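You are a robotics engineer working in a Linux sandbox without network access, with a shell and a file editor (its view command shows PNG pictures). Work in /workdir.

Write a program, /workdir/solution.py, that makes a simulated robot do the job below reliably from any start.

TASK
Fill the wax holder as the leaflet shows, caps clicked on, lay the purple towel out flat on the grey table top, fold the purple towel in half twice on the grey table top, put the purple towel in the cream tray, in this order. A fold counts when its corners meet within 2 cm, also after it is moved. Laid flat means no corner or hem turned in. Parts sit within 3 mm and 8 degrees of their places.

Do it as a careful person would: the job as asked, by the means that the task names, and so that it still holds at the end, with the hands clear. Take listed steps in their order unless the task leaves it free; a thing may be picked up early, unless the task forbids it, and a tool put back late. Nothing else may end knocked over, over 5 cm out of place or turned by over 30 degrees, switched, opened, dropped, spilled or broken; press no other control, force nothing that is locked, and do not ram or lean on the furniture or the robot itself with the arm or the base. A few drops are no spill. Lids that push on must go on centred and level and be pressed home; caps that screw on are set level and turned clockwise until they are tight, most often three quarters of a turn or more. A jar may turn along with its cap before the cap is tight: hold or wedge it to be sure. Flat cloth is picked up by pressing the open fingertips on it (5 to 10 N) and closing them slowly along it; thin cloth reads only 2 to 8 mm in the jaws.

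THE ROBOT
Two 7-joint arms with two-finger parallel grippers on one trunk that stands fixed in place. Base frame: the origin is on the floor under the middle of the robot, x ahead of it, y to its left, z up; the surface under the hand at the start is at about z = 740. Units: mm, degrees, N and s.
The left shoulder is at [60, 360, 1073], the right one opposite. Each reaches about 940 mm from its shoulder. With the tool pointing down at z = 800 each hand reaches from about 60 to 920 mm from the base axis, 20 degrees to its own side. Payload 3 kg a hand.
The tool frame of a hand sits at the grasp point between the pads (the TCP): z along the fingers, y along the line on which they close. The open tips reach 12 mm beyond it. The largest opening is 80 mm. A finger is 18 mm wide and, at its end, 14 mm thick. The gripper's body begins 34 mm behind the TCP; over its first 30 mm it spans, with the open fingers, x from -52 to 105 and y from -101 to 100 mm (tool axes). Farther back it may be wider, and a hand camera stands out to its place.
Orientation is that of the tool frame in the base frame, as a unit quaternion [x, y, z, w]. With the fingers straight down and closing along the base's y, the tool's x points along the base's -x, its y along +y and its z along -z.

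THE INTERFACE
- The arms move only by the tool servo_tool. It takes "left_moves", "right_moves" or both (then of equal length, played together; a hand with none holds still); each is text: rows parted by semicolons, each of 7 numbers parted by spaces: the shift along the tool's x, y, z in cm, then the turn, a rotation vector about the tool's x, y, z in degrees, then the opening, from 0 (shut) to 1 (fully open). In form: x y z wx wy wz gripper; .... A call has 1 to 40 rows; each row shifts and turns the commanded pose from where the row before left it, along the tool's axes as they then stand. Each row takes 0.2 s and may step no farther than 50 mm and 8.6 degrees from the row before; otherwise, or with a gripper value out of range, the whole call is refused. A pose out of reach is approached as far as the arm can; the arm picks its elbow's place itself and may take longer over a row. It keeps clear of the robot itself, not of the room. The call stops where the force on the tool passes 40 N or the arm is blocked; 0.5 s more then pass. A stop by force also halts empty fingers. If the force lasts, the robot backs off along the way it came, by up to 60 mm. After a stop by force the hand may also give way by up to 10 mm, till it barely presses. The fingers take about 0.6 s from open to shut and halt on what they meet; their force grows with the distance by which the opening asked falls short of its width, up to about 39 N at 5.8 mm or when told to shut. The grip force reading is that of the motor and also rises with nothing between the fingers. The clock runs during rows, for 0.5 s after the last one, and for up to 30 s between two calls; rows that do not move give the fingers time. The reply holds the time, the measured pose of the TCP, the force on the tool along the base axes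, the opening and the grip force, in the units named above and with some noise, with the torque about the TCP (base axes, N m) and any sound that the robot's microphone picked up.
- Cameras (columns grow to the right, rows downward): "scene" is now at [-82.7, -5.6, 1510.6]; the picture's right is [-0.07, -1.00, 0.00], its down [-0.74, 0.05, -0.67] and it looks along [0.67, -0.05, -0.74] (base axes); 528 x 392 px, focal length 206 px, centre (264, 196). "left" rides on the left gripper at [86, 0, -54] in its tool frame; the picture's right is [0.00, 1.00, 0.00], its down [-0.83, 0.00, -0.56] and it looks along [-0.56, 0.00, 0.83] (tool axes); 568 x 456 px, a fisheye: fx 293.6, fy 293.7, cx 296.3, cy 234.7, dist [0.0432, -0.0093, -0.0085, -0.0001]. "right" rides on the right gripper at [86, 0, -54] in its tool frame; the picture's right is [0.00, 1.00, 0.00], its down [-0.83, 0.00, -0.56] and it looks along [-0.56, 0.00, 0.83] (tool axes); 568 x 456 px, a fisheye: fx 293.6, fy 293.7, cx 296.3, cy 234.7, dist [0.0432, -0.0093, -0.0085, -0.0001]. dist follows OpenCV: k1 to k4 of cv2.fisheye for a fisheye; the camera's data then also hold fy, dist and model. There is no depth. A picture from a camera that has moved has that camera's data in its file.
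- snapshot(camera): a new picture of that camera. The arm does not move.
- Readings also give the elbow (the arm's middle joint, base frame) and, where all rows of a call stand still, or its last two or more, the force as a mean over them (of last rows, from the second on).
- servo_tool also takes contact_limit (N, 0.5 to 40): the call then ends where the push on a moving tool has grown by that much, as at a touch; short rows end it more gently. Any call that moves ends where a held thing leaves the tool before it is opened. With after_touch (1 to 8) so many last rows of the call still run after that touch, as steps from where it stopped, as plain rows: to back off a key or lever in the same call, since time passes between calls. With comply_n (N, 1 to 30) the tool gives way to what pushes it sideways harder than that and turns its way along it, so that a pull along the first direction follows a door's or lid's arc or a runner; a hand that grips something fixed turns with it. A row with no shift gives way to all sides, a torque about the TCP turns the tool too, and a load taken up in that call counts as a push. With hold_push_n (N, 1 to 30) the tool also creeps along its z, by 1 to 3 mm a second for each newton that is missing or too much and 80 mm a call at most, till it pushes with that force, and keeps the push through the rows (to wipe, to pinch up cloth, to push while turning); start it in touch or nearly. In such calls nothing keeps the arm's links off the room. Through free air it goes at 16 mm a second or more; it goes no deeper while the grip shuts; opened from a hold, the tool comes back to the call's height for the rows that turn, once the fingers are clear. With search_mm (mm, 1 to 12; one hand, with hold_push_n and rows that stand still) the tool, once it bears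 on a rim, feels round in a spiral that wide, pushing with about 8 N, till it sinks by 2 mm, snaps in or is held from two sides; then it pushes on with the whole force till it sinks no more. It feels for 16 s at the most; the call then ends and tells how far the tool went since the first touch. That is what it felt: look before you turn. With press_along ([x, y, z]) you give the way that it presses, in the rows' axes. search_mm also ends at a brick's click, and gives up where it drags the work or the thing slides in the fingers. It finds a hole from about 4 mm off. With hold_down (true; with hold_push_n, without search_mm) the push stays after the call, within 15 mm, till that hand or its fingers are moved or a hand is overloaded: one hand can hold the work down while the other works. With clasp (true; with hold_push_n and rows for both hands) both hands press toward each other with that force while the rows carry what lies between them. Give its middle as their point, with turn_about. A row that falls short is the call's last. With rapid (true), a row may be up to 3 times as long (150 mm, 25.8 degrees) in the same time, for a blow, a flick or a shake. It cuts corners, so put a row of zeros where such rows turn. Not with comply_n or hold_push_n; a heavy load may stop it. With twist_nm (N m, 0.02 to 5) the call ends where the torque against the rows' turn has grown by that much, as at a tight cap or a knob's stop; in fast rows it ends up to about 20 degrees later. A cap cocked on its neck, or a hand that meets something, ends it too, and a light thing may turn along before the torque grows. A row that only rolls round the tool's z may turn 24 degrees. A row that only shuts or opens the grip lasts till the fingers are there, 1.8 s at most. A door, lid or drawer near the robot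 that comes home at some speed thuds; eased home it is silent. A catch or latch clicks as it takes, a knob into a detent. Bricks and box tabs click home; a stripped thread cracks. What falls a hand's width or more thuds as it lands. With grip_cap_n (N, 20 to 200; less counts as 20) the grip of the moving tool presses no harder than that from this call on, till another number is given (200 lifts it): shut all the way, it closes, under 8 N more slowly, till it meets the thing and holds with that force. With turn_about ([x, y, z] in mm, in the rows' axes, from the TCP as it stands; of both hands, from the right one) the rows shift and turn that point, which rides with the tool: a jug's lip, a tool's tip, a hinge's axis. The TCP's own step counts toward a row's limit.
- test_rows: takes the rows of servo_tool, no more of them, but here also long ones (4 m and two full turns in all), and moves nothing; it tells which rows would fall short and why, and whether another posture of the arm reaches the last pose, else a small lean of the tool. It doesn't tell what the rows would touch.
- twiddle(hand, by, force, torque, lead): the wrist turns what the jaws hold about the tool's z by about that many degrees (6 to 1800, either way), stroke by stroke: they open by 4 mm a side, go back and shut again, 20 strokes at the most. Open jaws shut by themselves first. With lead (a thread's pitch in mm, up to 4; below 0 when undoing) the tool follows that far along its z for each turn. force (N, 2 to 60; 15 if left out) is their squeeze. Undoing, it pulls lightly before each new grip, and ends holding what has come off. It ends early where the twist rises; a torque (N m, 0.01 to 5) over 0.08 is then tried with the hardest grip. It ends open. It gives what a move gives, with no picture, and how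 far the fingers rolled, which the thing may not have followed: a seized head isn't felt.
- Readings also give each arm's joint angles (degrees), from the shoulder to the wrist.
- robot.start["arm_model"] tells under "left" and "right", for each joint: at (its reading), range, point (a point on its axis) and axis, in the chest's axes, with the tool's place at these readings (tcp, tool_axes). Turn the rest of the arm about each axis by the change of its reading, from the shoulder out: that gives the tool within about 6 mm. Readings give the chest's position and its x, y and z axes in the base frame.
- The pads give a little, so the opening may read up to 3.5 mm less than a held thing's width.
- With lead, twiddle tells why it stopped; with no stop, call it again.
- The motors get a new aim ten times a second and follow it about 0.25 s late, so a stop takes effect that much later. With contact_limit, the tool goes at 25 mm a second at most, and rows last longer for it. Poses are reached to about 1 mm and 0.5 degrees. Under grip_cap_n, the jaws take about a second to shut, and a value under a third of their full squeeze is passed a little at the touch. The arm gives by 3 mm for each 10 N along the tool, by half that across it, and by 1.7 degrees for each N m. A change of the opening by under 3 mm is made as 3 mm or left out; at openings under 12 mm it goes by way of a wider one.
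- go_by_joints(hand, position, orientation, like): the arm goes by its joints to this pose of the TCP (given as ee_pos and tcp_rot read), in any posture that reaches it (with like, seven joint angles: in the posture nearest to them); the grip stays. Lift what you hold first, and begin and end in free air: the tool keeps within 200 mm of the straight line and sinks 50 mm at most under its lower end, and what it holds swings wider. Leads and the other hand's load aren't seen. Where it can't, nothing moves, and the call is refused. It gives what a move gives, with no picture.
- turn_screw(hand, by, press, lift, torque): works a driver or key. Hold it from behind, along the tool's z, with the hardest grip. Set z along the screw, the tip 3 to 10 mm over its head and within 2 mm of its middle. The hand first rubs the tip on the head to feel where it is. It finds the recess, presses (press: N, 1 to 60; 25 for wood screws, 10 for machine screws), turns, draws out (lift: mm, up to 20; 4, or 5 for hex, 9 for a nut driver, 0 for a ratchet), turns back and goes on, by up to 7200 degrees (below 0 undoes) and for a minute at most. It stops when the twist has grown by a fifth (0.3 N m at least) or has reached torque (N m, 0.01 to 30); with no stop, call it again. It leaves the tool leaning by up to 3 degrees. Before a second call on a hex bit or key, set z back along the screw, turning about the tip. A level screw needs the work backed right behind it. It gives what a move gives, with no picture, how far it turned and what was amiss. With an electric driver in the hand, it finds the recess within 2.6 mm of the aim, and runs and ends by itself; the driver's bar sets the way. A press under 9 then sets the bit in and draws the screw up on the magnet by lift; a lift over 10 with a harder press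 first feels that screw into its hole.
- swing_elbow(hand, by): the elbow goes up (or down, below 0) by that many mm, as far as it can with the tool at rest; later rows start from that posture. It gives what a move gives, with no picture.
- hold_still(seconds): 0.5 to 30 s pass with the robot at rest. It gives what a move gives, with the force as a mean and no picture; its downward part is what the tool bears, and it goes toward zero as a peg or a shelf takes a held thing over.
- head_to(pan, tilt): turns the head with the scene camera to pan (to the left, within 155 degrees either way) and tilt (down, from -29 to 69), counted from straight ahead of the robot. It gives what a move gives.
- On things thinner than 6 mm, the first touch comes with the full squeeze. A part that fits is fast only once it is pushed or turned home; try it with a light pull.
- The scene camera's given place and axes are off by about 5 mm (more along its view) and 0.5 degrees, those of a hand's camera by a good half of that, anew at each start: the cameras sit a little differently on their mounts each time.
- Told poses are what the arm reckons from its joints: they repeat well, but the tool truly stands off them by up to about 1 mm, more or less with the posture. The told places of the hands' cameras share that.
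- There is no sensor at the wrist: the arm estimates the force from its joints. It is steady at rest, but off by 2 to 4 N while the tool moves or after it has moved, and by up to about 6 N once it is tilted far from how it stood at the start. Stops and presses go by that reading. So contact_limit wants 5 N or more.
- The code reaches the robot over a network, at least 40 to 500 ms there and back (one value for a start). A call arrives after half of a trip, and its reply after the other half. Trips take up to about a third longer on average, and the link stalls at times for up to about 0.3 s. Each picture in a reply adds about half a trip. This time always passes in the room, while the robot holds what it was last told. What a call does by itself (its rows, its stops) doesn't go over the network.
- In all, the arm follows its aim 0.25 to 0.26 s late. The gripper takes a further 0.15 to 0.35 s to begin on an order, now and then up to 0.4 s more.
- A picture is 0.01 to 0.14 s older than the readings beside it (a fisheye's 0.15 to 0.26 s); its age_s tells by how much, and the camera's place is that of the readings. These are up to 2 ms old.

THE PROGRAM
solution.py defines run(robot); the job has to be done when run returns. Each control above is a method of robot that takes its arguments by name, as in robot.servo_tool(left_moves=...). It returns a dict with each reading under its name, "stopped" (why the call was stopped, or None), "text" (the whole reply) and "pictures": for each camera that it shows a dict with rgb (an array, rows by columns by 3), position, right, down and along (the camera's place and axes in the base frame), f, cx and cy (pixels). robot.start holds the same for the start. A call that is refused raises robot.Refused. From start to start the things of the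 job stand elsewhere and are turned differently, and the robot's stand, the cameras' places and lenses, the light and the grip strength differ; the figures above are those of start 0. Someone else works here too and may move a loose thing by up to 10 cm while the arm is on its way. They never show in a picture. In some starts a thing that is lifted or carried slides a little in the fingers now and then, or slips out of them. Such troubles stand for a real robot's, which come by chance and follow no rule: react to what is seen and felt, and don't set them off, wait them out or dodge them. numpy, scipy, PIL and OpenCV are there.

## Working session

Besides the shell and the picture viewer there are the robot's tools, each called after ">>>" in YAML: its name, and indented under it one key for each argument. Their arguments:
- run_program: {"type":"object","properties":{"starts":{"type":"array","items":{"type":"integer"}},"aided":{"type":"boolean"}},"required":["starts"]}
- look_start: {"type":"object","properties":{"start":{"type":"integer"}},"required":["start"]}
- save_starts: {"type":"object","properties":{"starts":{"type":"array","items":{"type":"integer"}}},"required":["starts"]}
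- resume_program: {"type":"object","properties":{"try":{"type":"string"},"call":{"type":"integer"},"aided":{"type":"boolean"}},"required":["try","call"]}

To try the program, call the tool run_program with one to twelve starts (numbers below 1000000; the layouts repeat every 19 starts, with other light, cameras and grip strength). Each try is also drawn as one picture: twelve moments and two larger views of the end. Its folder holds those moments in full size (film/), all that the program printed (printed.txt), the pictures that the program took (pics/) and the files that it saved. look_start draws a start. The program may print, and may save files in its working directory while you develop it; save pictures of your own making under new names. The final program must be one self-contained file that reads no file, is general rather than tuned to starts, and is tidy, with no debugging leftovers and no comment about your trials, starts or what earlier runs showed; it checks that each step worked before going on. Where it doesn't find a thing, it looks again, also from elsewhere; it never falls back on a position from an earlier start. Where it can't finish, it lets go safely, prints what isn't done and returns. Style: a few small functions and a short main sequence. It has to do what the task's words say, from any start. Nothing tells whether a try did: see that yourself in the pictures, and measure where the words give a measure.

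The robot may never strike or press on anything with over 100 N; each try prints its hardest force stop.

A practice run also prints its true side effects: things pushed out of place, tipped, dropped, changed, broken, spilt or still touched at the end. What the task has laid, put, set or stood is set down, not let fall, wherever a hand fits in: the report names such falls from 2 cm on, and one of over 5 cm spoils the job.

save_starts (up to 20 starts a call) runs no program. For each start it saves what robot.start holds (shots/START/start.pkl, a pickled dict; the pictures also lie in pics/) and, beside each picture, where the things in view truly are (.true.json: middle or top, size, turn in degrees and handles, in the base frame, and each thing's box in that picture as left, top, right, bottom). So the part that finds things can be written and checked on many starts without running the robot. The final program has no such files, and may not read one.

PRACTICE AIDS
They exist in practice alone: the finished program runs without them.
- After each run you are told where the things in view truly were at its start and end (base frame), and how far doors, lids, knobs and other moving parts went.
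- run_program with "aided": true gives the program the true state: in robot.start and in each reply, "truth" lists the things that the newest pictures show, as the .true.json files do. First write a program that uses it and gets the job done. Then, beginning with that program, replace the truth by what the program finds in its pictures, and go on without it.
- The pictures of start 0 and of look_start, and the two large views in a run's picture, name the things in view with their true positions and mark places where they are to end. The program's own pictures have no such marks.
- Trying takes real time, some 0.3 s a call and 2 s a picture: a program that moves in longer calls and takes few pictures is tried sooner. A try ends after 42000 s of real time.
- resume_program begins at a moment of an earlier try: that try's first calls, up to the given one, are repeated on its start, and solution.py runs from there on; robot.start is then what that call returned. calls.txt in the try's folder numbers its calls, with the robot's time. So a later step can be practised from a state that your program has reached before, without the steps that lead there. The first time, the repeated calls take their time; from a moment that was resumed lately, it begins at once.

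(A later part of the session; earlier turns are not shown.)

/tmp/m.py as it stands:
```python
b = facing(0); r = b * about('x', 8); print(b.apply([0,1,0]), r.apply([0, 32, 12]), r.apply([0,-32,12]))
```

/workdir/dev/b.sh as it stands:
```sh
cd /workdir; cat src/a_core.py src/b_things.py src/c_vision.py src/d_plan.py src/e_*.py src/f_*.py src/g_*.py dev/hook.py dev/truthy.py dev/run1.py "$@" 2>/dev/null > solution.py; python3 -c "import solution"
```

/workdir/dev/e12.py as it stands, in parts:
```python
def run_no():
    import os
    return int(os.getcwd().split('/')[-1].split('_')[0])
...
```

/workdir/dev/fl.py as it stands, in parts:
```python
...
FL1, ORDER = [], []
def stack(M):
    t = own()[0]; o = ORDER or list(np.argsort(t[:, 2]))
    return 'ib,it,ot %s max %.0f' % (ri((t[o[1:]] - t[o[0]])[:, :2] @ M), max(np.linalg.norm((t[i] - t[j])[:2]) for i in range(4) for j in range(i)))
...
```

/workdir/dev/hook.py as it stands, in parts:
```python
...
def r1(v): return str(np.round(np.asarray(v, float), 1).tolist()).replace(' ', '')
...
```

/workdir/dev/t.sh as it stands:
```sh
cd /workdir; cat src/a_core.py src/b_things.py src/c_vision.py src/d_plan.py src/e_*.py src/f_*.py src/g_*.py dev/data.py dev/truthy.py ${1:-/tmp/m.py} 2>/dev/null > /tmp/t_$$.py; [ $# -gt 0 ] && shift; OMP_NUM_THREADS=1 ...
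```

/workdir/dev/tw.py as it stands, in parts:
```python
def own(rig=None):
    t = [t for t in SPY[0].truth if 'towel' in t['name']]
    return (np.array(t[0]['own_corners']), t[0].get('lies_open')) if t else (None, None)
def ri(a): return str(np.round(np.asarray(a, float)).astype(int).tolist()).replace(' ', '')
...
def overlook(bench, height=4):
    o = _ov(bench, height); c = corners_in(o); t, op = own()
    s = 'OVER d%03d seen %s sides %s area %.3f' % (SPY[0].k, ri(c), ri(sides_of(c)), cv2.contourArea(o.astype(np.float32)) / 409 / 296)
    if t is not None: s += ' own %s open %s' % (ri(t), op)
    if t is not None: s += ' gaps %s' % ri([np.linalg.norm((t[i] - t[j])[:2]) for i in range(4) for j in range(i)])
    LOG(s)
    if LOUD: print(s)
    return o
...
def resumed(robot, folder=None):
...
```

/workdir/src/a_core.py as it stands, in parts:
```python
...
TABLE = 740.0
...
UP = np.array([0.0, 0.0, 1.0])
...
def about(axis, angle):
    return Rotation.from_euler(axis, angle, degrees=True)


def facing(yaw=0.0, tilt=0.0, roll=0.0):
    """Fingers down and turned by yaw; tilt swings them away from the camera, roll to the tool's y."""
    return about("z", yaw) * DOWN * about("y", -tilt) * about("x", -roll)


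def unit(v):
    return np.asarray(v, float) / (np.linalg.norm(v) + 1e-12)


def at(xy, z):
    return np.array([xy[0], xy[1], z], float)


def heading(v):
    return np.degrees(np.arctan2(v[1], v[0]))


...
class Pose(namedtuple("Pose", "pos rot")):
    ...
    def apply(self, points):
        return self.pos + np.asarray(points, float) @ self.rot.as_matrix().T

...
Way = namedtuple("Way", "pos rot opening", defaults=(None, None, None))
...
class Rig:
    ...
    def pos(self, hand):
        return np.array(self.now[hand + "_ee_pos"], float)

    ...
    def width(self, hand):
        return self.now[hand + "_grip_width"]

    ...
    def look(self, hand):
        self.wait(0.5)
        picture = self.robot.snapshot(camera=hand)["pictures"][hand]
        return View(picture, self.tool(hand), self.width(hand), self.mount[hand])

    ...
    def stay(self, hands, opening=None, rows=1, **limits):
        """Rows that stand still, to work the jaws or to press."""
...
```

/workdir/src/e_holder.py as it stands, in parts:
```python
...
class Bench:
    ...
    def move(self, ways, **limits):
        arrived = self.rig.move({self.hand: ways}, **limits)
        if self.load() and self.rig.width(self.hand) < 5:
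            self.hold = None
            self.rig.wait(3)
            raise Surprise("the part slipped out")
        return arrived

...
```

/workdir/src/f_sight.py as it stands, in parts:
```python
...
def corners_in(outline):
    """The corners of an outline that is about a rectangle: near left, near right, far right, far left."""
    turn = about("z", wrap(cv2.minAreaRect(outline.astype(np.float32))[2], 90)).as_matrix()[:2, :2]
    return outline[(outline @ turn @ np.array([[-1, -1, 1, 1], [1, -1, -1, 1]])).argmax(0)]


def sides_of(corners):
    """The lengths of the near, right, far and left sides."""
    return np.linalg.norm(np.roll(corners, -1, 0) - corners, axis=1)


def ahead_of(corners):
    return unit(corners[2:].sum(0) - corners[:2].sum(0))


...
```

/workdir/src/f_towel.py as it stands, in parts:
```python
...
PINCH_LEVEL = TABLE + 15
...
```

```bash
cd /workdir && cat src/e_holder.py
```

```text
# ---------------------------------------------------------------- the table

# Where the hands look over the table from: x, y, yaw and tilt.
STATIONS = [(540, 330, 0, -15), (720, 380, 0, -10), (680, 200, -90, -15), (700, 300, -170, -20),
            (560, 520, -90, -15), (500, 120, -30, -15), (640, -20, -30, -10), (800, 150, -20, 0)]
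Hold = namedtuple("Hold", "hand part pose width side first_seen")


class Part:
    def __init__(self, kind, seat):
        self.kind, self.seat = kind, standing(seat[0], seat[1], 0, seat[2])
        self.pose, self.placed, self.snapped = None, False, not kind.hollow


class Bench:
    """What is known of the things on the table, and the one hand that works among them at a time."""

    def __init__(self, rig):
        self.rig, self.hand = rig, "right"
        self.parts = [Part(*step) for step in STEPS]
        self.corner = self.holder = self.leaflet = self.tray = self.hold = self.towel = self.place = None
        self.cloth, self.views = np.zeros((0, 3)), []

    def tool(self):
        return self.rig.tool(self.hand)

    def load(self):
        """The kind and the pose in the tool frame of what the working hand holds, as a list."""
        return [(self.hold.part.kind, self.hold.pose)] if self.hold and self.hold.hand == self.hand else []

    def things(self, without=()):
        found = [(HOLDER, self.holder), (LEAFLET, self.leaflet), (TRAY, self.tray)]
        for part in self.parts:
            pose = self.holder * part.seat if part.placed else part.pose
            found.append((part.kind, None if part in without else pose))
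        return [(kind, pose) for kind, pose in found if pose is not None and kind not in without]

    def in_view(self, without=()):
        """The things that may hide something in a picture, the held part too."""
        return self.things(without) + [(kind, self.tool() * pose) for kind, pose in self.load()]

    def space(self, without=(), hand=None):
        points = [pose.apply(kind.skin) for kind, pose in self.things(without)]
        return Space(hand or self.hand, np.concatenate([self.cloth, *points]))

    def filled_holder(self):
        return Kind("holder", HOLDER.solids + [solid.shifted(part.seat.pos) for part in self.parts if part.placed
                                               for solid in part.kind.solids])

    def base_of(self, part):
        """The part that a cap goes on."""
        return next((other for other in self.parts[:self.parts.index(part)]
                     if np.allclose(other.seat.pos[:2], part.seat.pos[:2])), None)

    def route_to(self, end):
        return self.space().route(self.tool(), end, *[pose.apply(kind.skin) for kind, pose in self.load()])

    def move(self, ways, **limits):
        arrived = self.rig.move({self.hand: ways}, **limits)
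        if self.load() and self.rig.width(self.hand) < 5:
            self.hold = None
            self.rig.wait(3)
            raise Surprise("the part slipped out")
        return arrived

    def follow(self, ways, **limits):
        if not self.move(ways, **limits):
            raise Surprise("the hand did not arrive")

    def rise(self):
        self.move([Way(self.tool().pos + 30 * UP)], step=8)
        self.move([Way(at(self.tool().pos, max(self.tool().pos[2], ABOVE_PARTS + 25)))])

    def park(self):
        self.move(self.route_to(Pose(np.array([480.0, 520 * SIDE[self.hand], HIGH]), facing()))[:-1])
        if not self.load():
            self.rig.unwind(self.hand)

    def use(self, hand):
        """Give the table to one hand; the other waits at its side."""
        if hand != self.hand:
            self.park()
            self.hand = hand
        if self.rig.wound(hand) and not self.load():
            self.park()

    def look_from(self, tool):
        """A picture from a pose, or from above it where there is no room."""
        ways = self.route_to(tool)[:None if self.space().cost(tool, 80) < 25 else -1]
        self.move([ways[0], ways[1]._replace(opening=None if self.load() else 80), *ways[2:]])
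        return self.rig.look(self.hand)

    def views_from(self, stations, height=HIGH):
        return [self.look_from(Pose(at(place, height), facing(yaw, tilt))) for *place, yaw, tilt in stations]


def calibrated(views, holder, things=(), slack=ON_TABLE):
    """Learn how a camera sits on its hand from its views of the holder; return the holder's pose."""
    for _ in range(3):
        holder, score, _ = fit(views, HOLDER, holder, things, slack, calibrate=True)
    if score > 0.5:
        return holder
    views[0].mount[:] = 0


def calibrate_right(bench):
    for height in (950, 1000, HIGH):
        bench.use("right")
        out = (bench.holder.pos - SHOULDER["right"]) * [1, 1, 0]
        short = max(150, np.linalg.norm(out) - 700)
        x, y, _ = bench.holder.pos - short * unit(out)
        tilt = heading([height - 720, short + 86]) - 48
        views = bench.views_from([(x, y, heading(out) + turn, tilt) for turn in (-55, 0, 55)], height)
        if calibrated(views, bench.holder, bench.things([HOLDER]), np.zeros(6)):
            return
        survey(bench)
    raise Failed("the right hand's camera does not show the holder")


def find_tray(bench):
    """Find the tray by its light floor."""
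    bench.use("right")
    x, views = max(bench.corner[0] + 230, 440), []
    for y in (-380, -260, -500):
        views += bench.views_from([(x, y, 0, -25), (x - 40, y + 50, 90, -25)])
        light = evidence(views, "white", 4) * (room_on_table(bench.corner, bench.things([TRAY])) > 24)
        outline = largest_patch(light > 0.35 * ndimage.uniform_filter(light, 25).max(), GRID)
        middle, sides, yaw = cv2.minAreaRect(outline.astype(np.float32))
        if np.allclose(sorted(sides), [215, 255], atol=28):
            bench.tray = standing(*middle, wrap(yaw + 90 * (sides[0] < sides[1]), 180))
            return
    raise Failed("the tray can't be found")


def survey(bench, calibrate=False):
    """Find the holder and all things round it afresh, from more places if one of them is missing."""
    bench.use("left")
    for stations in (STATIONS[:4], STATIONS, STATIONS[3:]):
        views = bench.views_from(stations)
        missing = find_fixtures(bench, views)
        if calibrate and not missing:
            x, y = max(bench.holder.pos[0], 420), bench.holder.pos[1]
            near = bench.views_from([(x, y, -120, -10), (x, y, -10, -10)], ABOVE_PARTS + 15)
            bench.holder = calibrated(views + near, bench.holder)
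        missing = missing or ("holder" if bench.holder is None else find_parts(bench, views))
        if not missing:
            return
    raise Failed("the %s can't be found" % missing)


def find_fixtures(bench, views):
    """Find the table's edge, the towel, the leaflet and the holder; name what is missing."""
    if bench.corner is None:
        bench.corner = table_corner(views)
    bench.cloth = np.concatenate([
        np.insert(GRID[::3, ::3][evidence(views, "purple", height)[::3, ::3] > 0.6], 2, TABLE + height, axis=1)
        for height in LEVELS[:4]])
    leaflet, holder = search(views, LEAFLET, bench.corner, count=5), search(views, bench.filled_holder(), bench.corner)
    if leaflet.score > 0.25:
        bench.leaflet = leaflet.pose
    if holder.score > 0.35:
        bench.holder = holder.pose
    return "holder" if holder.score <= 0.35 else "leaflet" if bench.leaflet is None else None


def find_parts(bench, views):
    """Find the loose parts, the tall ones first; name one that is missing."""
    loose = [part for part in bench.parts if not part.placed and not (bench.hold and bench.hold.part is part)]
    for part in loose:
        part.pose = None
    for part in sorted(loose[::-1], key=lambda part: -part.kind.height):
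        found = search(views, part.kind, bench.corner, bench.things())
        if found.score > (0.55 if part.kind.hollow else 0.4):
            part.pose = found.pose
    if loose and loose[0].pose is None and not bench.hold:
        loose[0].placed = on_its_seat(bench, loose[0], views)
    return next((part.kind.name for part in loose if part.pose is None and not part.placed), None)


def on_its_seat(bench, part, views):
    """Whether the views show the part where it belongs."""
    seat, kind = bench.holder * part.seat, part.kind.in_shade
    found = fit(views, kind, seat, bench.things([part]), slack=[1, 1, 2, 1, 1, 1])
    off = (seat.inv() * found.pose).apply(kind.middle) - kind.middle
    return found.score > 0.3 and np.linalg.norm(off) < 4


# ---------------------------------------------------------------- the holder

def free_spots(bench, part, hand):
    """A few roomy places on the table within easy reach of the left hand and of the given one."""
    room = room_on_table(bench.corner, bench.things([part]))
    room = np.minimum(room, cKDTree(np.r_[bench.cloth[:, :2], [[0, 0]]]).query(GRID)[0])
    awkward = sum(abs(np.linalg.norm(GRID - SHOULDER[one][:2], axis=2) - 560).clip(130) for one in ("left", hand))
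    worth = room.clip(max=120) + room / 100 - awkward / 3
    peaks = np.argwhere((worth == ndimage.maximum_filter(worth, 15)) & (room > 45))
    return [GRID[tuple(peak)] for peak in sorted(peaks, key=lambda peak: -worth[tuple(peak)])[:3]]


def best_hand(bench, part):
    """The hand that reaches a part's seat most easily, and at what cost."""
    options = []
    for hand, extra in (("left", 0), ("right", 45)):
        space, seat = bench.space([part, bench.base_of(part)], hand), bench.holder * part.seat
        for grip in ways_to_hold(part.kind):
            if not grip.side and grip.cost + extra < min(options, default=[150])[0]:
                seatings = space.seatings(part.kind, grip.tool.inv(), grip.width, seat)
                options += [(grip.cost + cost + extra, hand) for cost, _ in seatings[:1]]
    return min(options, default=(np.inf, "left"))


def placings(bench, part, held, width, side, spots, detour):
    """Where the tool can leave a held part: on its seat or, dearer, on the table for a better grip."""
    seats = [] if side else bench.space([part, bench.base_of(part)]).seatings(
        part.kind, held, width, bench.holder * part.seat)
    tables = bench.space([part]).set_downs(part.kind, held, width, spots)
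    return [(cost, tool, True) for cost, tool in seats[:3]] + [(cost + detour, tool, False) for cost, tool in tables[:2]]


def choose_grip(bench, part):
    """The easiest grip with which an arm can also go on to put the part down."""
    least, seater = best_hand(bench, part)
    if np.isinf(least):
        raise Failed("the place of the %s can't be reached" % part.kind.name)
    spots = free_spots(bench, part, seater)[:1 if part.pose.tilt() < 45 else 3]
    for hand in sorted(SIDE, key=lambda hand: hand != seater):
        grips, plans = ranked(bench.space([part], hand).grips(part.kind, part.pose)), []
        if grips:
            bench.use(hand)
        for grip in grips:
            options = placings(bench, part, grip.tool.inv() * part.pose, grip.width, grip.side, spots, least + 110)
            plans += [(grip.cost + cost, grip, tool) for cost, tool, _ in options]
        for _, grip, tool in ranked(plans)[:40]:
            load = (grip.tool.inv() * part.pose).apply(part.kind.skin)
            if bench.rig.can(hand, bench.route_to(grip.tool) + bench.space([part]).route(grip.tool, tool, load)):
                return grip
    raise Failed("the %s can't be reached" % part.kind.name)


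def held_pose(view, kind, pose):
    """A gripped part's pose in the tool frame, as the hand's camera sees it."""
    found = fit([view], kind.in_shade, view.tool * pose, slack=[0.5, 0.5, 0.5, 0, 0, 0], reaches=(6, 3, 2))
    return view.tool.inv() * found.pose


def slide_of(view, kind, pose):
    """How far a gripped part has slid from a pose, down or along the fingers, in the tool frame."""
    start = view.tool * pose
    fits = [fit([view], kind.in_shade, frame * nudge([0, 0, by, 0, 0, 0]) * frame.inv() * start,
                slack=[0.1, 0.1, 1, 0, 0, 0], frame=frame, reaches=(4, 2))
            for frame in (Pose(start.pos, DOWN), view.tool) for by in range(0, 31, 3)]
    best = max(fits, key=lambda found: found.score)
    slide = view.tool.rot.inv().apply(best.pose.pos - start.pos)
    return slide * (best.score > fits[0].score + 0.1 or np.linalg.norm(fits[0].pose.pos - best.pose.pos) < 2)


def pick_up(bench, part):
    grip = choose_grip(bench, part)
    rig, hand, kind = bench.rig, bench.hand, part.kind
    top = part.pose.apply(kind.skin)[:, 2].max()
    ways = bench.route_to(grip.tool.raised(top + 30 - grip.tool.pos[2]))
    bench.follow([ways[0], ways[1]._replace(opening=grip.width + 14), *ways[2:]])
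    turnable = not kind.round or 45 < part.pose.tilt() < 135
    found = fit([rig.look(hand)], kind, part.pose, bench.things([part]), slack=[5, 5, 0, 0, 0, 5 * turnable])
    if found.score < 0.3 or np.linalg.norm(found.pose.pos - part.pose.pos) > 8:
        raise Surprise("the %s is not where it was" % kind.name)
    aim = found.pose * part.pose.inv() * grip.tool
    bench.follow([Way(at(aim.pos, rig.pos(hand)[2]), aim.rot), Way(aim.pos)], contact_limit=8)
    rig.stay([hand], 0)
    if abs(rig.width(hand) - grip.width) > 4:
        rig.stay([hand], grip.width + 14)
        raise Surprise("the %s is not in the jaws" % kind.name)
    view = rig.look(hand)
    off = aim.inv() * view.tool
    held = (aim * nudge(np.r_[off.pos, off.rot.as_rotvec(degrees=True)] * [1, 0, 1, 0, 1, 0])).inv() * found.pose
    bench.hold = Hold(hand, part, held, grip.width, grip.side, held_pose(view, kind, held))
    part.pose = None


def note_sliding(bench, view):
    hold = bench.hold
    slide = slide_of(view, hold.part.kind, hold.first_seen)
    if np.linalg.norm(slide) > 2:
        shift = Pose(slide, Rotation.identity())
        bench.hold = hold._replace(pose=shift * hold.pose, first_seen=shift * hold.first_seen)


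def let_go(bench, room):
    bench.rig.stay([bench.hand], bench.hold.width + room)
    bench.hold = None
    bench.rise()


def set_on_table(bench, tool):
    bench.follow(bench.route_to(tool.raised(25)))
    bench.move([Way(*tool.raised(-5))], step=3, contact_limit=6)
    let_go(bench, 20)


def seen_seat(bench, part, view):
    """Where the part is to go, from a close view of the holder and, for a cap, of the part below it."""
    found = fit([view], HOLDER, bench.holder, bench.in_view([HOLDER]), slack=[5, 5, 0, 0, 0, 3])
    if found.seen > 15:
        if found.score < 0.4 or np.linalg.norm(found.pose.pos - bench.holder.pos) > 10:
            raise Surprise("the holder is not where it was")
        bench.holder = found.pose
    base = bench.base_of(part)
    if not base:
        return bench.holder * part.seat
    below = fit([view], base.kind, bench.holder * base.seat, bench.in_view([base]),
                slack=[0.3, 0.3, 0, 0, 0, 0.5], reaches=(4, 2))
    return below.pose * base.seat.inv() * part.seat


def aim_at(seat, hold, tool):
    """The pose of the tool, turned as little as may be, that puts the held part on the seat."""
    spin = heading((seat.inv() * tool * hold.pose).rot.apply([1, 0, 0]))
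    return seat * standing(0, 0, spin if hold.part.kind.round else spin - wrap(spin, 180), 0) * hold.pose.inv()


def lower_in(bench, part, tool):
    """Lower the held part onto its seat, trying a little aside where it meets a rim."""
    rig, base = bench.rig, bench.base_of(part)
    rim = (base.seat.pos[2] + base.kind.height if base else HOLDER.height) - part.seat.pos[2]
    for aside in ((0, 0), (0, 0), (1.6, 0), (-1.6, 0), (0, 1.6), (0, -1.6), (3.2, 0), (-3.2, 0)):
        bench.follow([Way(*tool.raised(rim + 6))], step=15)
        tool = aim_at(seen_seat(bench, part, rig.look(bench.hand)), bench.hold, tool)
        aim = Pose(tool.pos + about("z", heading(tool.rot.apply([1, 0, 0]))).apply([*aside, 0]), tool.rot)
        bench.follow([Way(*aim.raised(rim + 4))])
        bench.move([Way(*aim.raised(-2))], step=3, contact_limit=9)
        if bench.tool().pos[2] < tool.pos[2] + (rim - 4 if base else 8):
            return
        bench.move([Way(at(bench.tool().pos, tool.pos[2] + rim + 35))], step=10)
        note_sliding(bench, rig.look(bench.hand))
        tool = aim_at(bench.holder * part.seat, bench.hold, tool)
    raise Surprise("the %s does not go in" % part.kind.name)


def press(bench, force):
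    """Press straight down; tell whether a cap snapped home."""
    snapped = bench.rig.heard("snap")
    bench.rig.stay([bench.hand], rows=8, hold_push_n=force, press_along=bench.tool().rot.inv().apply(-UP).tolist())
    return snapped or bench.rig.heard("snap")


def put_down(bench):
    """Put the held part on its seat or, where this grip does not allow that, on the table."""
    hand, part, held, width, side, _ = bench.hold
    bench.use(hand)
    least, seater = best_hand(bench, part)
    options = ranked(placings(bench, part, held, width, side, free_spots(bench, part, seater), min(least, 150) + 110))
    tool, seated = next(((tool, seated) for _, tool, seated in options if bench.rig.can(hand, bench.route_to(tool))),
                        (None, False))
    if tool is None:
        raise Failed("there is no place for the %s" % part.kind.name)
    bench.follow(bench.route_to(tool)[:-1])
    view = bench.rig.look(hand)
    note_sliding(bench, view)
    if not seated:
        set_on_table(bench, (tool * held * bench.hold.pose.inv()))
        return survey(bench)
    lower_in(bench, part, aim_at(seen_seat(bench, part, view), bench.hold, tool))
    part.snapped = part.snapped or press(bench, 26)
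    let_go(bench, 8)
    part.placed = on_its_seat(bench, part, [bench.rig.look(hand)]) or not part.snapped
    if not part.placed:
        raise Surprise("the %s does not sit right" % part.kind.name)


def press_cap_home(bench, part):
    """Press a cap that sits loose with the shut fingertips, till it snaps or is felt to be home."""
    bench.use(best_hand(bench, part)[1])
    seat = bench.holder * part.seat
    tips = Pose((part.kind.height + 12) * UP, facing())
    for _, tool in bench.space([part, bench.base_of(part)]).seatings(part.kind, tips.inv(), 0, seat)[:1]:
        ways = bench.route_to(tool.raised(30))
        bench.follow([ways[0], ways[1]._replace(opening=0), *ways[2:]])
        bench.move([Way(*tool.raised(-4))], step=3, contact_limit=6)
        part.snapped = press(bench, 30)
        bench.rise()
    part.placed = on_its_seat(bench, part, [bench.look_from(bench.tool())])
    if not part.placed:
        raise Surprise("the %s does not sit right" % part.kind.name)


def fill_holder(bench):
    for part in bench.parts:
        lost = False
        for _ in range(12):
            try:
                if lost:
                    lost = survey(bench)
                if not part.placed:
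                    if not bench.hold:
                        pick_up(bench, part)
                    put_down(bench)
                if part.placed and not part.snapped:
                    press_cap_home(bench, part)
            except Surprise as surprise:
                print("looking again:", surprise)
                lost = True
            if part.placed and part.snapped:
                break
        else:
            raise Failed("the %s is not in its place" % part.kind.name)
```

```bash
cd /workdir && cat src/c_vision.py
```

```text
# ---------------------------------------------------------------- seeing

# Middle of the hue, its tolerance and the least saturation.
HUES = {"yellow": (42, 13, 0.62), "wood": (30, 14, 0.33), "pink": (344, 20, 0.25),
        "green": (132, 35, 0.25), "blue": (210, 20, 0.25), "purple": (268, 26, 0.18)}
LIT_FROM_ABOVE = ("white", "dark")
CELL = 4.0
GRID = np.stack(np.meshgrid(np.arange(140, 1200, CELL), np.arange(-700, 800, CELL), indexing="ij"), -1)
LEVELS = (8, 22, 40, 62, 88)
ON_TABLE = np.array([30, 30, 0, 0, 0, 30])
MOUNT_SLACK = np.array([3, 3, 6, 0.3, 0.3, 0.3])


def sample(image, pixels):
    flat = pixels.reshape(-1, pixels.shape[-2], 2).astype(np.float32)
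    values = cv2.remap(image, flat, None, cv2.INTER_LINEAR, borderMode=cv2.BORDER_REPLICATE)
    return values.reshape(pixels.shape[:-1] + image.shape[2:])


def light_of(rgb):
    """The colour cast of a picture and the brightness of what is grey in it."""
    pixels, cast = rgb[::3, ::3][rgb[::3, ::3].max(2) > 45], 1
    hues = pixels / pixels.mean(1, keepdims=True)
    for tolerance in (0.24, 0.18, 0.14):
        spread = np.ptp(hues / cast, axis=1)
        grey = spread < max(tolerance, np.percentile(spread, 20))
        cast = np.median(hues[grey], axis=0)
    return cast, np.median(pixels[grey])


class View:
    """A picture from a hand's camera; mount is the correction of the camera's told place."""

    def __init__(self, picture, tool, opening, mount):
        self.lens, self.tool, self.mount, self.maps = picture, tool, mount, {}
        axes = np.array([picture["right"], picture["down"], picture["along"]], float)
        self.told = Pose(np.array(picture["position"], float), Rotation.from_matrix(axes.T))
        self.hand = [block(low - [1, 1, 0], high + 1) for low, high in [BODY[0], *fingers(opening + 2)]]
        rgb = picture["rgb"].astype(np.float32)
        soft = cv2.GaussianBlur(rgb, (0, 0), 0.9)
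        cast, self.level = light_of(soft)
        self.rgb, self.soft = rgb / cast, soft / cast

    def camera(self, change=np.zeros(6)):
        return self.told * nudge(self.mount + change)

    def project(self, points, change=np.zeros(6)):
        local = self.camera(change).inv().apply(points)
        radius = np.hypot(local[..., 0], local[..., 1]) + 1e-9
        angle = np.arctan2(radius, local[..., 2]).clip(max=1.3)
        scale = angle * np.polyval([*self.lens["dist"][::-1], 1], angle ** 2) / radius
        focal, centre = [self.lens["f"], self.lens["fy"]], [self.lens["cx"], self.lens["cy"]]
        return local[..., :2] * scale[..., None] * focal + centre

    def sees(self, points, things=()):
        """Whether each point is in the picture and hidden neither by the hand nor by the things."""
        pixels, eye = self.project(points), self.camera().pos
        seen = ((pixels > 5) & (pixels < np.array(self.rgb.shape[1::-1]) - 6)).all(1)
        seen &= np.linalg.norm(pixels - [self.lens["cx"], self.lens["cy"]], axis=1) < 1.03 * self.lens["f"]
        for solids, pose in [(self.hand, self.tool)] + [(kind.solids, pose) for kind, pose in things]:
            into = pose.inv()
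            for solid in solids:
                seen[seen] = ~solid.blocks(into.apply(eye), into.apply(points[seen]))
        return seen

    def likeness(self, colour):
        """How much each pixel has of a colour: about 0 on the table and 1 on a thing of that colour."""
        if colour not in self.maps:
            low, high = self.soft.min(2), self.soft.max(2)
            if colour in ("dark", "shaded"):
                value = -np.log(high + 8) / 0.45
            elif colour == "rim":
                value = cv2.morphologyEx(np.log(high + 8), cv2.MORPH_TOPHAT, np.ones((7, 7))) / 0.2 - 0.2
            elif colour == "grey":
                value = (high - low < 0.1 * high + 2) & (abs(np.log((high + 1) / self.level) + 0.1) < 0.5)
            elif colour == "white":
                around = cv2.medianBlur(high.clip(0, 255).astype(np.uint8), 131)
                value = (np.log((low + 8) / (np.minimum(around, self.level) + 8)) / 0.45).clip(0)
            else:
                middle, tolerance, least = HUES[colour]
                hue = cv2.cvtColor(self.soft, cv2.COLOR_RGB2HSV)[..., 0]
                value = (2.5 * (1 - abs(wrap(hue - middle)) / tolerance)).clip(0, 1)
                value *= (((high - low) / (high + 4) - least) / 0.2 + 0.5).clip(0, 1)
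            self.maps[colour] = value.astype(np.float32)
        return self.maps[colour]

    def level_plane(self, grid, height):
        """Where a grid's points at a height above the table are in the picture, and which are seen."""
        key = (*grid[0, 0], height)
        if key not in self.maps:
            points = np.dstack([grid, np.full(grid.shape[:2], TABLE + height)])
            seen = self.sees(points[1::3, 1::3].reshape(-1, 3)).reshape(points[1::3, 1::3].shape[:2])
            seen = cv2.resize(seen.astype(np.uint8), grid.shape[1::-1], interpolation=cv2.INTER_NEAREST)
            self.maps[key] = self.project(points), seen
        return self.maps[key]


def evidence(views, colour, height):
    """The mean likeness that the views give to the grid's points at a height."""
    total, count = 0, 0
    for view in views:
        pixels, seen = view.level_plane(GRID, height)
        total, count = total + seen * sample(view.likeness(colour), pixels).clip(max=1.4), count + seen
    return (total / np.maximum(count, 1.5)).astype(np.float32)


def outline_in(view, solid, pose, things):
    """The marks on a solid's outline that a view shows, and the outward direction at each in the picture."""
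    eye = pose.inv().apply(view.camera().pos)
    shown = solid.normals @ eye > solid.offsets
    if solid.colour in LIT_FROM_ABOVE:
        shown &= pose.rot.apply(solid.normals)[:, 2] > 0.3
    if solid.colour == "rim":
        shown &= solid.normals[:, 2] < -0.9
    first, second = shown[solid.faces].T
    chosen = np.flatnonzero(first != second)
    chosen = chosen[view.sees(pose.apply(solid.marks[chosen]), things)]
    marks, faces = solid.marks[chosen], solid.faces[chosen]
    one, other = solid.normals[faces[:, 0]], solid.normals[faces[:, 1]]
    run = np.cross(one, other) * np.where(first[chosen], 1, -1)[:, None]
    along = view.project(pose.apply(marks + run)) - view.project(pose.apply(marks))
    return marks, along[:, ::-1] * [-1, 1] / np.linalg.norm(along, axis=1)[:, None]


def find_edges(view, colour, pixels, outward, reach):
    """Look along the outward directions for where a colour ends: how far off, and how plainly."""
    steps = np.arange(-reach - 2.5, reach + 2.6, 0.5)
    line = pixels[:, None] + steps[:, None] * outward[:, None]
    likeness = sample(view.likeness(colour), line)
    drop = (likeness[:, 1:-9] - likeness[:, 9:-1] + likeness[:, 3:-7] - likeness[:, 7:-3]) / 1.7
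    drop = abs(drop) if colour == "shaded" else likeness[:, 5:-5] / 2 if colour == "rim" else drop
    best = (drop * (1 - 0.4 * (steps[5:-5] / reach) ** 2)).argmax(1)
    index = np.arange(len(best))
    window = sample(view.rgb, line)[index[:, None], best[:, None] + np.arange(11)]
    inside, outside = window[:, :2].mean(1, keepdims=True), window[:, -2:].mean(1, keepdims=True)
    share = ((window - outside) * (inside - outside)).sum(2) / (((inside - outside) ** 2).sum(2) + 1e-6)
    off = steps[best + 5] + (share.sum(1) / 2 - 2.75).clip(-2, 2) * (colour != "rim")
    return off, (drop[index, best] / 0.4 - 0.25).clip(0, 1)


def matches(views, kind, pose, things, reach):
    """For each view and solid: its marks, their outward directions, the edges found and their weights."""
    found = []
    for view, solid in product(views, [solid for solid in kind.solids if solid.colour]):
        marks, outward = outline_in(view, solid, pose, [(kind, pose), *things])
        if len(marks):
            pixels = view.project(pose.apply(marks))
            off, weight = find_edges(view, solid.colour, pixels, outward, reach)
            found.append((view, marks, outward, pixels + off[:, None] * outward, weight))
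    return found


def misses(found, pose, change=np.zeros(6)):
    return np.concatenate([((view.project(pose.apply(marks), change) - edges) * outward).sum(1)
                           for view, marks, outward, edges, _ in found])


Fit = namedtuple("Fit", "pose score seen")


def fit(views, kind, pose, things=(), slack=ON_TABLE, frame=None, reaches=(12, 8, 4, 2), calibrate=False):
    """Draw a thing's pose to the edges in the views, within the slack along and about a frame's axes.

    The score is the share of its visible outline that meets an edge; seen counts the marks on that outline.
    """
    frame = frame or Pose(pose.apply(kind.middle), about("z", 0))
    slack = np.r_[slack, MOUNT_SLACK * calibrate]
    free, state, local = np.flatnonzero(slack), np.zeros(12), frame.inv() * pose

    def moved(by):
        return frame * nudge(by[:6]) * local

    for reach in reaches:
        found = matches(views, kind, moved(state), things, reach)
        if not found:
            return Fit(pose, 0.0, 0)
        plain = np.concatenate([match[-1] for match in found])
        miss = misses(found, moved(state), state[6:])
        slopes = np.array([misses(found, moved(state + step), (state + step)[6:]) - miss
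                           for step in 0.1 * np.eye(12)[free]]).T / 0.1
        step, firmness = np.zeros(len(free)), 1 / slack[free] ** 2
        for spread in reach * np.array([1, 0.5, 0.25, 0.25]):
            weight = plain / (1 + ((miss + slopes @ step) / spread) ** 2) / max(spread, 1.5) ** 2
            step = -np.linalg.solve(slopes.T * weight @ slopes + np.diag(firmness),
                                    slopes.T * weight @ miss + firmness * state[free])
        state[free] += step
    if calibrate:
        views[0].mount += state[6:]
    return Fit(moved(state), np.mean(plain * np.exp(-((miss + slopes @ step) / 1.6) ** 2)), len(plain))


def largest_patch(mask, grid):
    """The outline of the largest patch in a mask, as points of the mask's grid."""
    opened = cv2.morphologyEx(mask.astype(np.uint8), cv2.MORPH_OPEN, np.ones((3, 3)))
    outlines = cv2.findContours(opened, cv2.RETR_EXTERNAL, cv2.CHAIN_APPROX_NONE)[0]
    cells = max(outlines, key=cv2.contourArea, default=np.zeros((1, 1, 2), int))[:, 0]
    return grid[cells[:, 1], cells[:, 0]]


def table_corner(views):
    """The x of the table's near edge and the y of its left edge."""
    def first_step(grey):
        steps = [grey[i:i + 20].mean() / 2 + grey[i:i + 4].mean() - grey[i - 4:i].mean() for i in range(4, 130)]
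        return 4 + int(np.argmax(steps))

    grey = evidence(views, "grey", 0)
    row = first_step(grey[:, abs(GRID[0, :, 1] - 200) < 250].mean(1))
    return GRID[row, -1 - first_step(grey[row + 10:row + 80, ::-1].mean(0))] + [-CELL / 2, CELL / 2]


def guesses(views, kind, rest, room, count):
    """The likeliest poses of a thing that rests in a given way, where there is room for it."""
    body = kind.solids[0]
    top = rest.apply(body.corners)[:, 2].max() - TABLE
    heights = [h for h in LEVELS if h < top]
    if body.colour in ("white", "rim"):
        heights = heights[-1:] if top < 50 else heights[:1]
    half = int(np.linalg.norm(rest.apply(kind.skin)[:, :2], axis=1).max() / CELL) + 4
    patch = np.stack(np.mgrid[-half:half + 1, -half:half + 1], -1) * CELL
    layers = [evidence(views, body.colour, h) for h in heights]
    upright = rest.tilt() < 1
    yaws = np.arange(-90, 90, 4 if half > 25 else 15)
    if kind is LEAFLET or kind.round and upright:
        yaws = np.arange(-20, 21, 2) if kind is LEAFLET else [0]
    scores = np.zeros((len(yaws), *GRID.shape[:2]), np.float32)
    for (i, yaw), (height, layer) in product(enumerate(yaws), zip(heights, layers)):
        points = np.dstack([patch, np.full(patch.shape[:2], TABLE + height)])
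        shape = (body.depth((standing(0, 0, yaw, 0) * rest).inv().apply(points)) > 0).astype(np.uint8)
        inner, outer = shape - cv2.erode(shape, np.ones((7, 7))), cv2.dilate(shape, np.ones((7, 7))) - shape
        if kind is LEAFLET:
            inner[half:], outer[half:] = 0, 0
        scores[i] += cv2.filter2D(layer, -1, inner / inner.sum() - outer / outer.sum()) / len(heights)
    best = scores.max(0) * (room > 0.45 * np.ptp(rest.apply(body.corners)[:, :2], axis=0).min())
    peaks = np.argwhere((best == ndimage.maximum_filter(best, 9)) & (best > max(0.08, best.max() / 3)))
    turns = (0, 180) if body.colour == "wood" or not upright else (0,) if len(yaws) != 12 else (0, 30, -30, 90)
    for (i, j), turn in product(sorted(peaks, key=lambda peak: -best[tuple(peak)])[:count], turns):
        yield standing(*GRID[i, j], yaws[scores[:, i, j].argmax()] + turn, 0) * rest


def room_on_table(corner, things):
    """For each cell of the grid, how far it is from the table's edges and from the things."""
    area = (abs(GRID - corner - TABLE_SIZE * [0.5, -0.5]) < TABLE_SIZE / 2 + 10).all(2).astype(np.uint8)
    for kind, pose in things:
        cells = (pose.apply(kind.skin)[:, 1::-1] - GRID[0, 0, ::-1]) / CELL
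        cv2.fillConvexPoly(area, cv2.convexHull(np.round(cells).astype(np.int32)), 0)
    return ndimage.distance_transform_edt(area) * CELL


def search(views, kind, corner, things=(), count=3):
    """The best fit of a thing that lies anywhere on the table, clear of the other things."""
    room = room_on_table(corner, things)
    fits = [fit(views, kind, pose, things, reaches=(12, 8, 4))
            for rest in kind.rests for pose in guesses(views, kind, rest, room, count)]
    fits = sorted((found for found in fits if found.seen >= 20), key=lambda found: -found.score)[:4]
    fits = [fit(views, kind, found.pose, things, reaches=(6, 3, 2)) for found in fits]
    return max(fits, key=lambda found: found.score, default=Fit(None, 0.0, 0))
```

```bash
cd /workdir && cat > dev/tr.py <<'EOF'
def scoop_ways(pivot, base, openings, h=10):
    """base: upright orientation whose +y points to the outer finger"""
    ways = []
    for o in openings:
        rot = base * about('x', np.degrees(np.arcsin(h / (max(o, 22) + 14))))
        ways.append(Way(pivot - rot.apply([0, -max(o, 14) / 2, 12]), rot, o))
    return ways
def trial(bench, side, along, push, opening=76, gap0=4, h=10, plain=None, length=144):
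    rig = bench.rig
    o = overlook(bench, 15); c = corners_in(o); ahead = ahead_of(c); M = np.array([ahead, [-ahead[1], ahead[0]]]).T
    print('--', side, along, push, opening, gap0, h, plain, 'sides', ri(sides_of(c)))
    print('before', stack(M))
    turn = about('z', heading(ahead))
    if side == 'left': d = turn.apply([0, 1, 0]); base = turn * facing(0); edge = c[3] - along * ahead
    if side == 'right': d = turn.apply([0, -1, 0]); base = turn * facing(0) * about('z', 180); edge = c[2] - along * ahead
    if side == 'near': d = turn.apply([-1, 0, 0]); base = turn * facing(90); edge = c[:2].mean(0) + along * unit(c[0] - c[1])
    assert base.apply([0, 1, 0]) @ d > 0.9
    rig.move({'left': [Way(np.array([480, 400, 1060.]))]})
    if plain is None:
        pivot = at(edge, TABLE + h) - (opening - gap0) * d
        first = scoop_ways(pivot, base, [opening], h)[0]
    else:
        first = Way(at(edge, PINCH_LEVEL + 6) - (opening / 2 - gap0) * d, base * about('x', plain), opening)
    rig.move({'right': [Way(at(first.pos, 900), first.rot, opening), Way(first.pos + 30 * UP)]})
    rig.move({'right': [first]}, step=5, contact_limit=10)
    rig.stay(['right'], rows=4, hold_push_n=push); z0 = rig.pos('right')[2] - first.pos[2]; rig.look('right')
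    if plain is None:
        pivot = pivot + z0 * UP
        rig.move({'right': scoop_ways(pivot, base, [*np.arange(opening - 4, 12, -4), 0], h)}, hold_push_n=push)
    else:
        rig.stay(['right'], 0, hold_push_n=push)
    rig.stay(['right'], 0); rig.look('right')
    print('z', r1(z0), r1(rig.pos('right')[2]), 'w', rig.width('right'), stack(M))
    p = rig.pos('right'); L = length
    rig.move({'right': [Way(p + 40 * UP - 5 * d), Way(p + 0.7 * L * UP - 0.3 * L * d), Way(p + 1.4 * L * UP - 0.6 * L * d)]}, step=18); rig.look('right')
    print('hang w', rig.width('right'), stack(M), 'z', ri(own()[0][ORDER, 2]), 'tool', ri(rig.pos('right')))
    rig.move({'right': [Way(p + L * (a * UP - b * d)) for a, b in ((1.2, .9), (.95, .8), (.65, .48), (.33, .2), (.14, .06))] + [Way(p + 4 * UP)]}, step=15); rig.look('right')
    print('laid', stack(M))
    if plain is None: rig.move({'right': scoop_ways(pivot + 3 * UP, base, np.arange(24, opening + 1, 6), h)})
    else: rig.stay(['right'], opening)
    rig.move({'right': [Way(rig.pos('right') + 90 * UP)]}, step=15); rig.look('right')
    print('after', stack(M))
    bench.towel = c.mean(0)
EOF
cat > dev/x8.py <<'EOF'
def run(robot):
    bench = resumed(robot, '049_start183'); bench.towel = np.array([495, -60.]); ORDER[:] = [3, 0, 1, 2]
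    if run_no() % 2:
        trial(bench, 'near', 0, 8, 56, plain=8)
        trial(bench, 'near', 0, 8, 56, plain=8)
    else:
        trial(bench, 'near', 0, 8, 56)
        trial(bench, 'near', 0, 8, 56)
    overlook(bench, 15)
EOF
sh dev/b.sh dev/tw.py dev/fl.py dev/tr.py dev/x8.py
```

```text
(no output)
```

>>> resume_program:
  try: "055_start183"
  call: 520
  aided: true

```text
start 183: the program ran to its end; ended at 1099 s after 55 calls; force stops 0; side effects: none; picture: runs/061_start183/film.png
truly, at the start (base frame, mm): wooden holder middle [448.0, 165.0, 757.0], turned -1.0 degrees; yellow wax cartridge middle [567.0, 313.0, 800.0], turned -175.0 degrees; pink wax cartridge middle [760.0, 365.0, 800.0], turned -33.0 degrees; green oil bottle middle [639.0, 441.0, 788.0], turned -133.0 degrees; blue talc shaker middle [692.0, 276.0, 780.0], turned -173.0 degrees; cartridge cap middle [809.0, 297.0, 753.0], turned 166.0 degrees; cartridge cap middle [625.0, 125.0, 753.0], turned -76.0 degrees; talc cap middle [446.0, 298.0, 748.0], turned 98.0 degrees; purple towel middle [500.0, -66.0, 769.0], its own corners [[436.0, -130.0, 743.0], [536.0, -70.0, 744.0], [603.0, 44.0, 754.0], [366.0, -45.0, 743.0]], 27% lying open; grey table top top [660.0, -50.0, 740.0], turned -90.0 degrees; cream tray inside top [465.0, -385.0, 744.0], turned -90.0 degrees; waxing leaflet middle [808.0, 13.0, 873.0], turned -91.0 degrees; cream tray middle [465.0, -385.0, 754.0], turned -90.0 degrees
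truly, at the end (base frame, mm): wooden holder middle [448.0, 165.0, 757.0], turned -1.0 degrees; yellow wax cartridge middle [413.0, 198.0, 806.0], turned 179.0 degrees; pink wax cartridge middle [485.0, 197.0, 806.0], turned 179.0 degrees; green oil bottle middle [411.0, 138.0, 794.0], turned 175.0 degrees; blue talc shaker middle [484.0, 137.0, 786.0], turned -108.0 degrees; cartridge cap middle [413.0, 198.0, 859.0], turned 179.0 degrees; cartridge cap middle [485.0, 197.0, 859.0], turned 179.0 degrees; talc cap middle [484.0, 137.0, 825.0], turned 123.0 degrees; purple towel middle [489.0, -59.0, 757.0], its own corners [[553.0, 10.0, 743.0], [557.0, 30.0, 749.0], [534.0, 48.0, 750.0], [536.0, 21.0, 743.0]], 23% lying open; grey table top top [660.0, -50.0, 740.0], turned -90.0 degrees; cream tray inside top [465.0, -385.0, 744.0], turned -90.0 degrees; cream tray middle [465.0, -385.0, 754.0], turned -90.0 degrees; waxing leaflet middle [808.0, 13.0, 873.0], turned -91.0 degrees
-- near 0 8 56 4 10 8 sides [207,139,203,143]
before ib,it,ot [[6,-16],[3,-10],[-11,0]] max 23
z 0.7 763.3 w 18.9 ib,it,ot [[7,-17],[3,-10],[-16,0]] max 28
hang w 15.5 ib,it,ot [[3,-12],[33,7],[37,13]] max 43 z [810,824,846,874] tool [539,-66,959]
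laid ib,it,ot [[30,-49],[27,-13],[5,7]] max 62
after ib,it,ot [[36,-43],[28,-9],[6,10]] max 61
-- near 0 8 56 4 10 8 sides [194,143,182,121]
before ib,it,ot [[28,-49],[26,-14],[8,9]] max 61
z 3.8 764.6 w 16.4 ib,it,ot [[27,-53],[22,-9],[2,13]] max 71
hang w 16.1 ib,it,ot [[20,2],[25,28],[24,36]] max 44 z [829,843,868,896] tool [537,-54,965]
laid ib,it,ot [[14,-14],[14,9],[-8,32]] max 51
after ib,it,ot [[16,-13],[22,7],[1,27]] max 42
```

>>> resume_program:
  try: "055_start183"
  call: 520
  aided: true

```text
start 183: the program ran to its end; ended at 1098 s after 55 calls; force stops 0; side effects: none; picture: runs/062_start183/film.png
truly, at the start (base frame, mm): wooden holder middle [448.0, 165.0, 757.0], turned -1.0 degrees; yellow wax cartridge middle [567.0, 313.0, 800.0], turned -175.0 degrees; pink wax cartridge middle [760.0, 365.0, 800.0], turned -33.0 degrees; green oil bottle middle [639.0, 441.0, 788.0], turned -133.0 degrees; blue talc shaker middle [692.0, 276.0, 780.0], turned -173.0 degrees; cartridge cap middle [809.0, 297.0, 753.0], turned 166.0 degrees; cartridge cap middle [625.0, 125.0, 753.0], turned -76.0 degrees; talc cap middle [446.0, 298.0, 748.0], turned 98.0 degrees; purple towel middle [500.0, -66.0, 769.0], its own corners [[436.0, -130.0, 743.0], [536.0, -70.0, 744.0], [603.0, 44.0, 754.0], [366.0, -45.0, 743.0]], 27% lying open; grey table top top [660.0, -50.0, 740.0], turned -90.0 degrees; cream tray inside top [465.0, -385.0, 744.0], turned -90.0 degrees; waxing leaflet middle [808.0, 13.0, 873.0], turned -91.0 degrees; cream tray middle [465.0, -385.0, 754.0], turned -90.0 degrees
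truly, at the end (base frame, mm): wooden holder middle [448.0, 165.0, 757.0], turned -1.0 degrees; yellow wax cartridge middle [413.0, 198.0, 806.0], turned 179.0 degrees; pink wax cartridge middle [485.0, 197.0, 806.0], turned 179.0 degrees; green oil bottle middle [411.0, 138.0, 794.0], turned 175.0 degrees; blue talc shaker middle [484.0, 137.0, 786.0], turned -108.0 degrees; cartridge cap middle [413.0, 198.0, 859.0], turned 179.0 degrees; cartridge cap middle [485.0, 197.0, 859.0], turned 179.0 degrees; talc cap middle [484.0, 137.0, 825.0], turned 123.0 degrees; purple towel middle [504.0, -55.0, 756.0], its own corners [[550.0, 44.0, 746.0], [559.0, 40.0, 758.0], [534.0, 52.0, 760.0], [567.0, 21.0, 744.0]], 24% lying open; grey table top top [660.0, -50.0, 740.0], turned -90.0 degrees; cream tray inside top [465.0, -385.0, 744.0], turned -90.0 degrees; cream tray middle [465.0, -385.0, 754.0], turned -90.0 degrees; waxing leaflet middle [808.0, 13.0, 873.0], turned -91.0 degrees
-- near 0 8 56 4 10 None sides [208,138,204,143]
before ib,it,ot [[6,-16],[3,-10],[-11,0]] max 23
z 3.4 763.6 w 18.0 ib,it,ot [[7,-17],[3,-10],[-16,0]] max 28
hang w 15.2 ib,it,ot [[7,-13],[26,6],[25,11]] max 30 z [827,833,855,884] tool [555,-68,961]
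laid ib,it,ot [[3,-11],[11,2],[-8,13]] max 26
after ib,it,ot [[3,-10],[5,1],[-16,10]] max 27
-- near 0 8 56 4 10 None sides [199,147,165,151]
before ib,it,ot [[1,-10],[5,0],[-14,13]] max 27
z 5.3 764.0 w 14.3 ib,it,ot [[2,-10],[4,1],[-20,11]] max 31
hang w 13.6 ib,it,ot [[9,20],[19,21],[18,25]] max 31 z [826,852,859,892] tool [559,-52,964]
laid ib,it,ot [[-15,24],[-6,19],[-29,34]] max 45
after ib,it,ot [[-14,25],[-6,20],[-29,35]] max 45
```

```bash
cd /workdir && cat dev/show.py && grep -n "look d" runs/062_start183/log.txt | head -30 && sh dev/t.sh dev/show.py runs/062_start183 2 3 4 5 6 7
```

```text
D = load_run(sys.argv[1])
ims=[]
for k in sys.argv[2:]:
    d=D[int(k)-1]
    v = views_of([d], d[6])[0]
    t=[t for t in d[2] if 'towel' in t['name']]
    im = draw(v, []).copy()[::-1,::-1].copy()
    if t:
      for p in v.project(np.array(t[0]['own_corners'],float)): cv2.circle(im, tuple(np.round(p).astype(int).tolist()), 4, (255,255,0), 1)
    im=im[::-1,::-1].copy(); cv2.putText(im,k+d[0][0],(5,450),0,0.6,(255,255,0),1)
    ims.append(im)
sheet(ims)
5:   # look d001
8:   # look d002
16:   # look d003
21:   # look d004
25:   # look d005
29:   # look d006
34:   # look d007
38:   # look d008
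41:   # look d009
49:   # look d010
54:   # look d011
58:   # look d012
62:   # look d013
67:   # look d014
71:   # look d015
74:   # look d016
```

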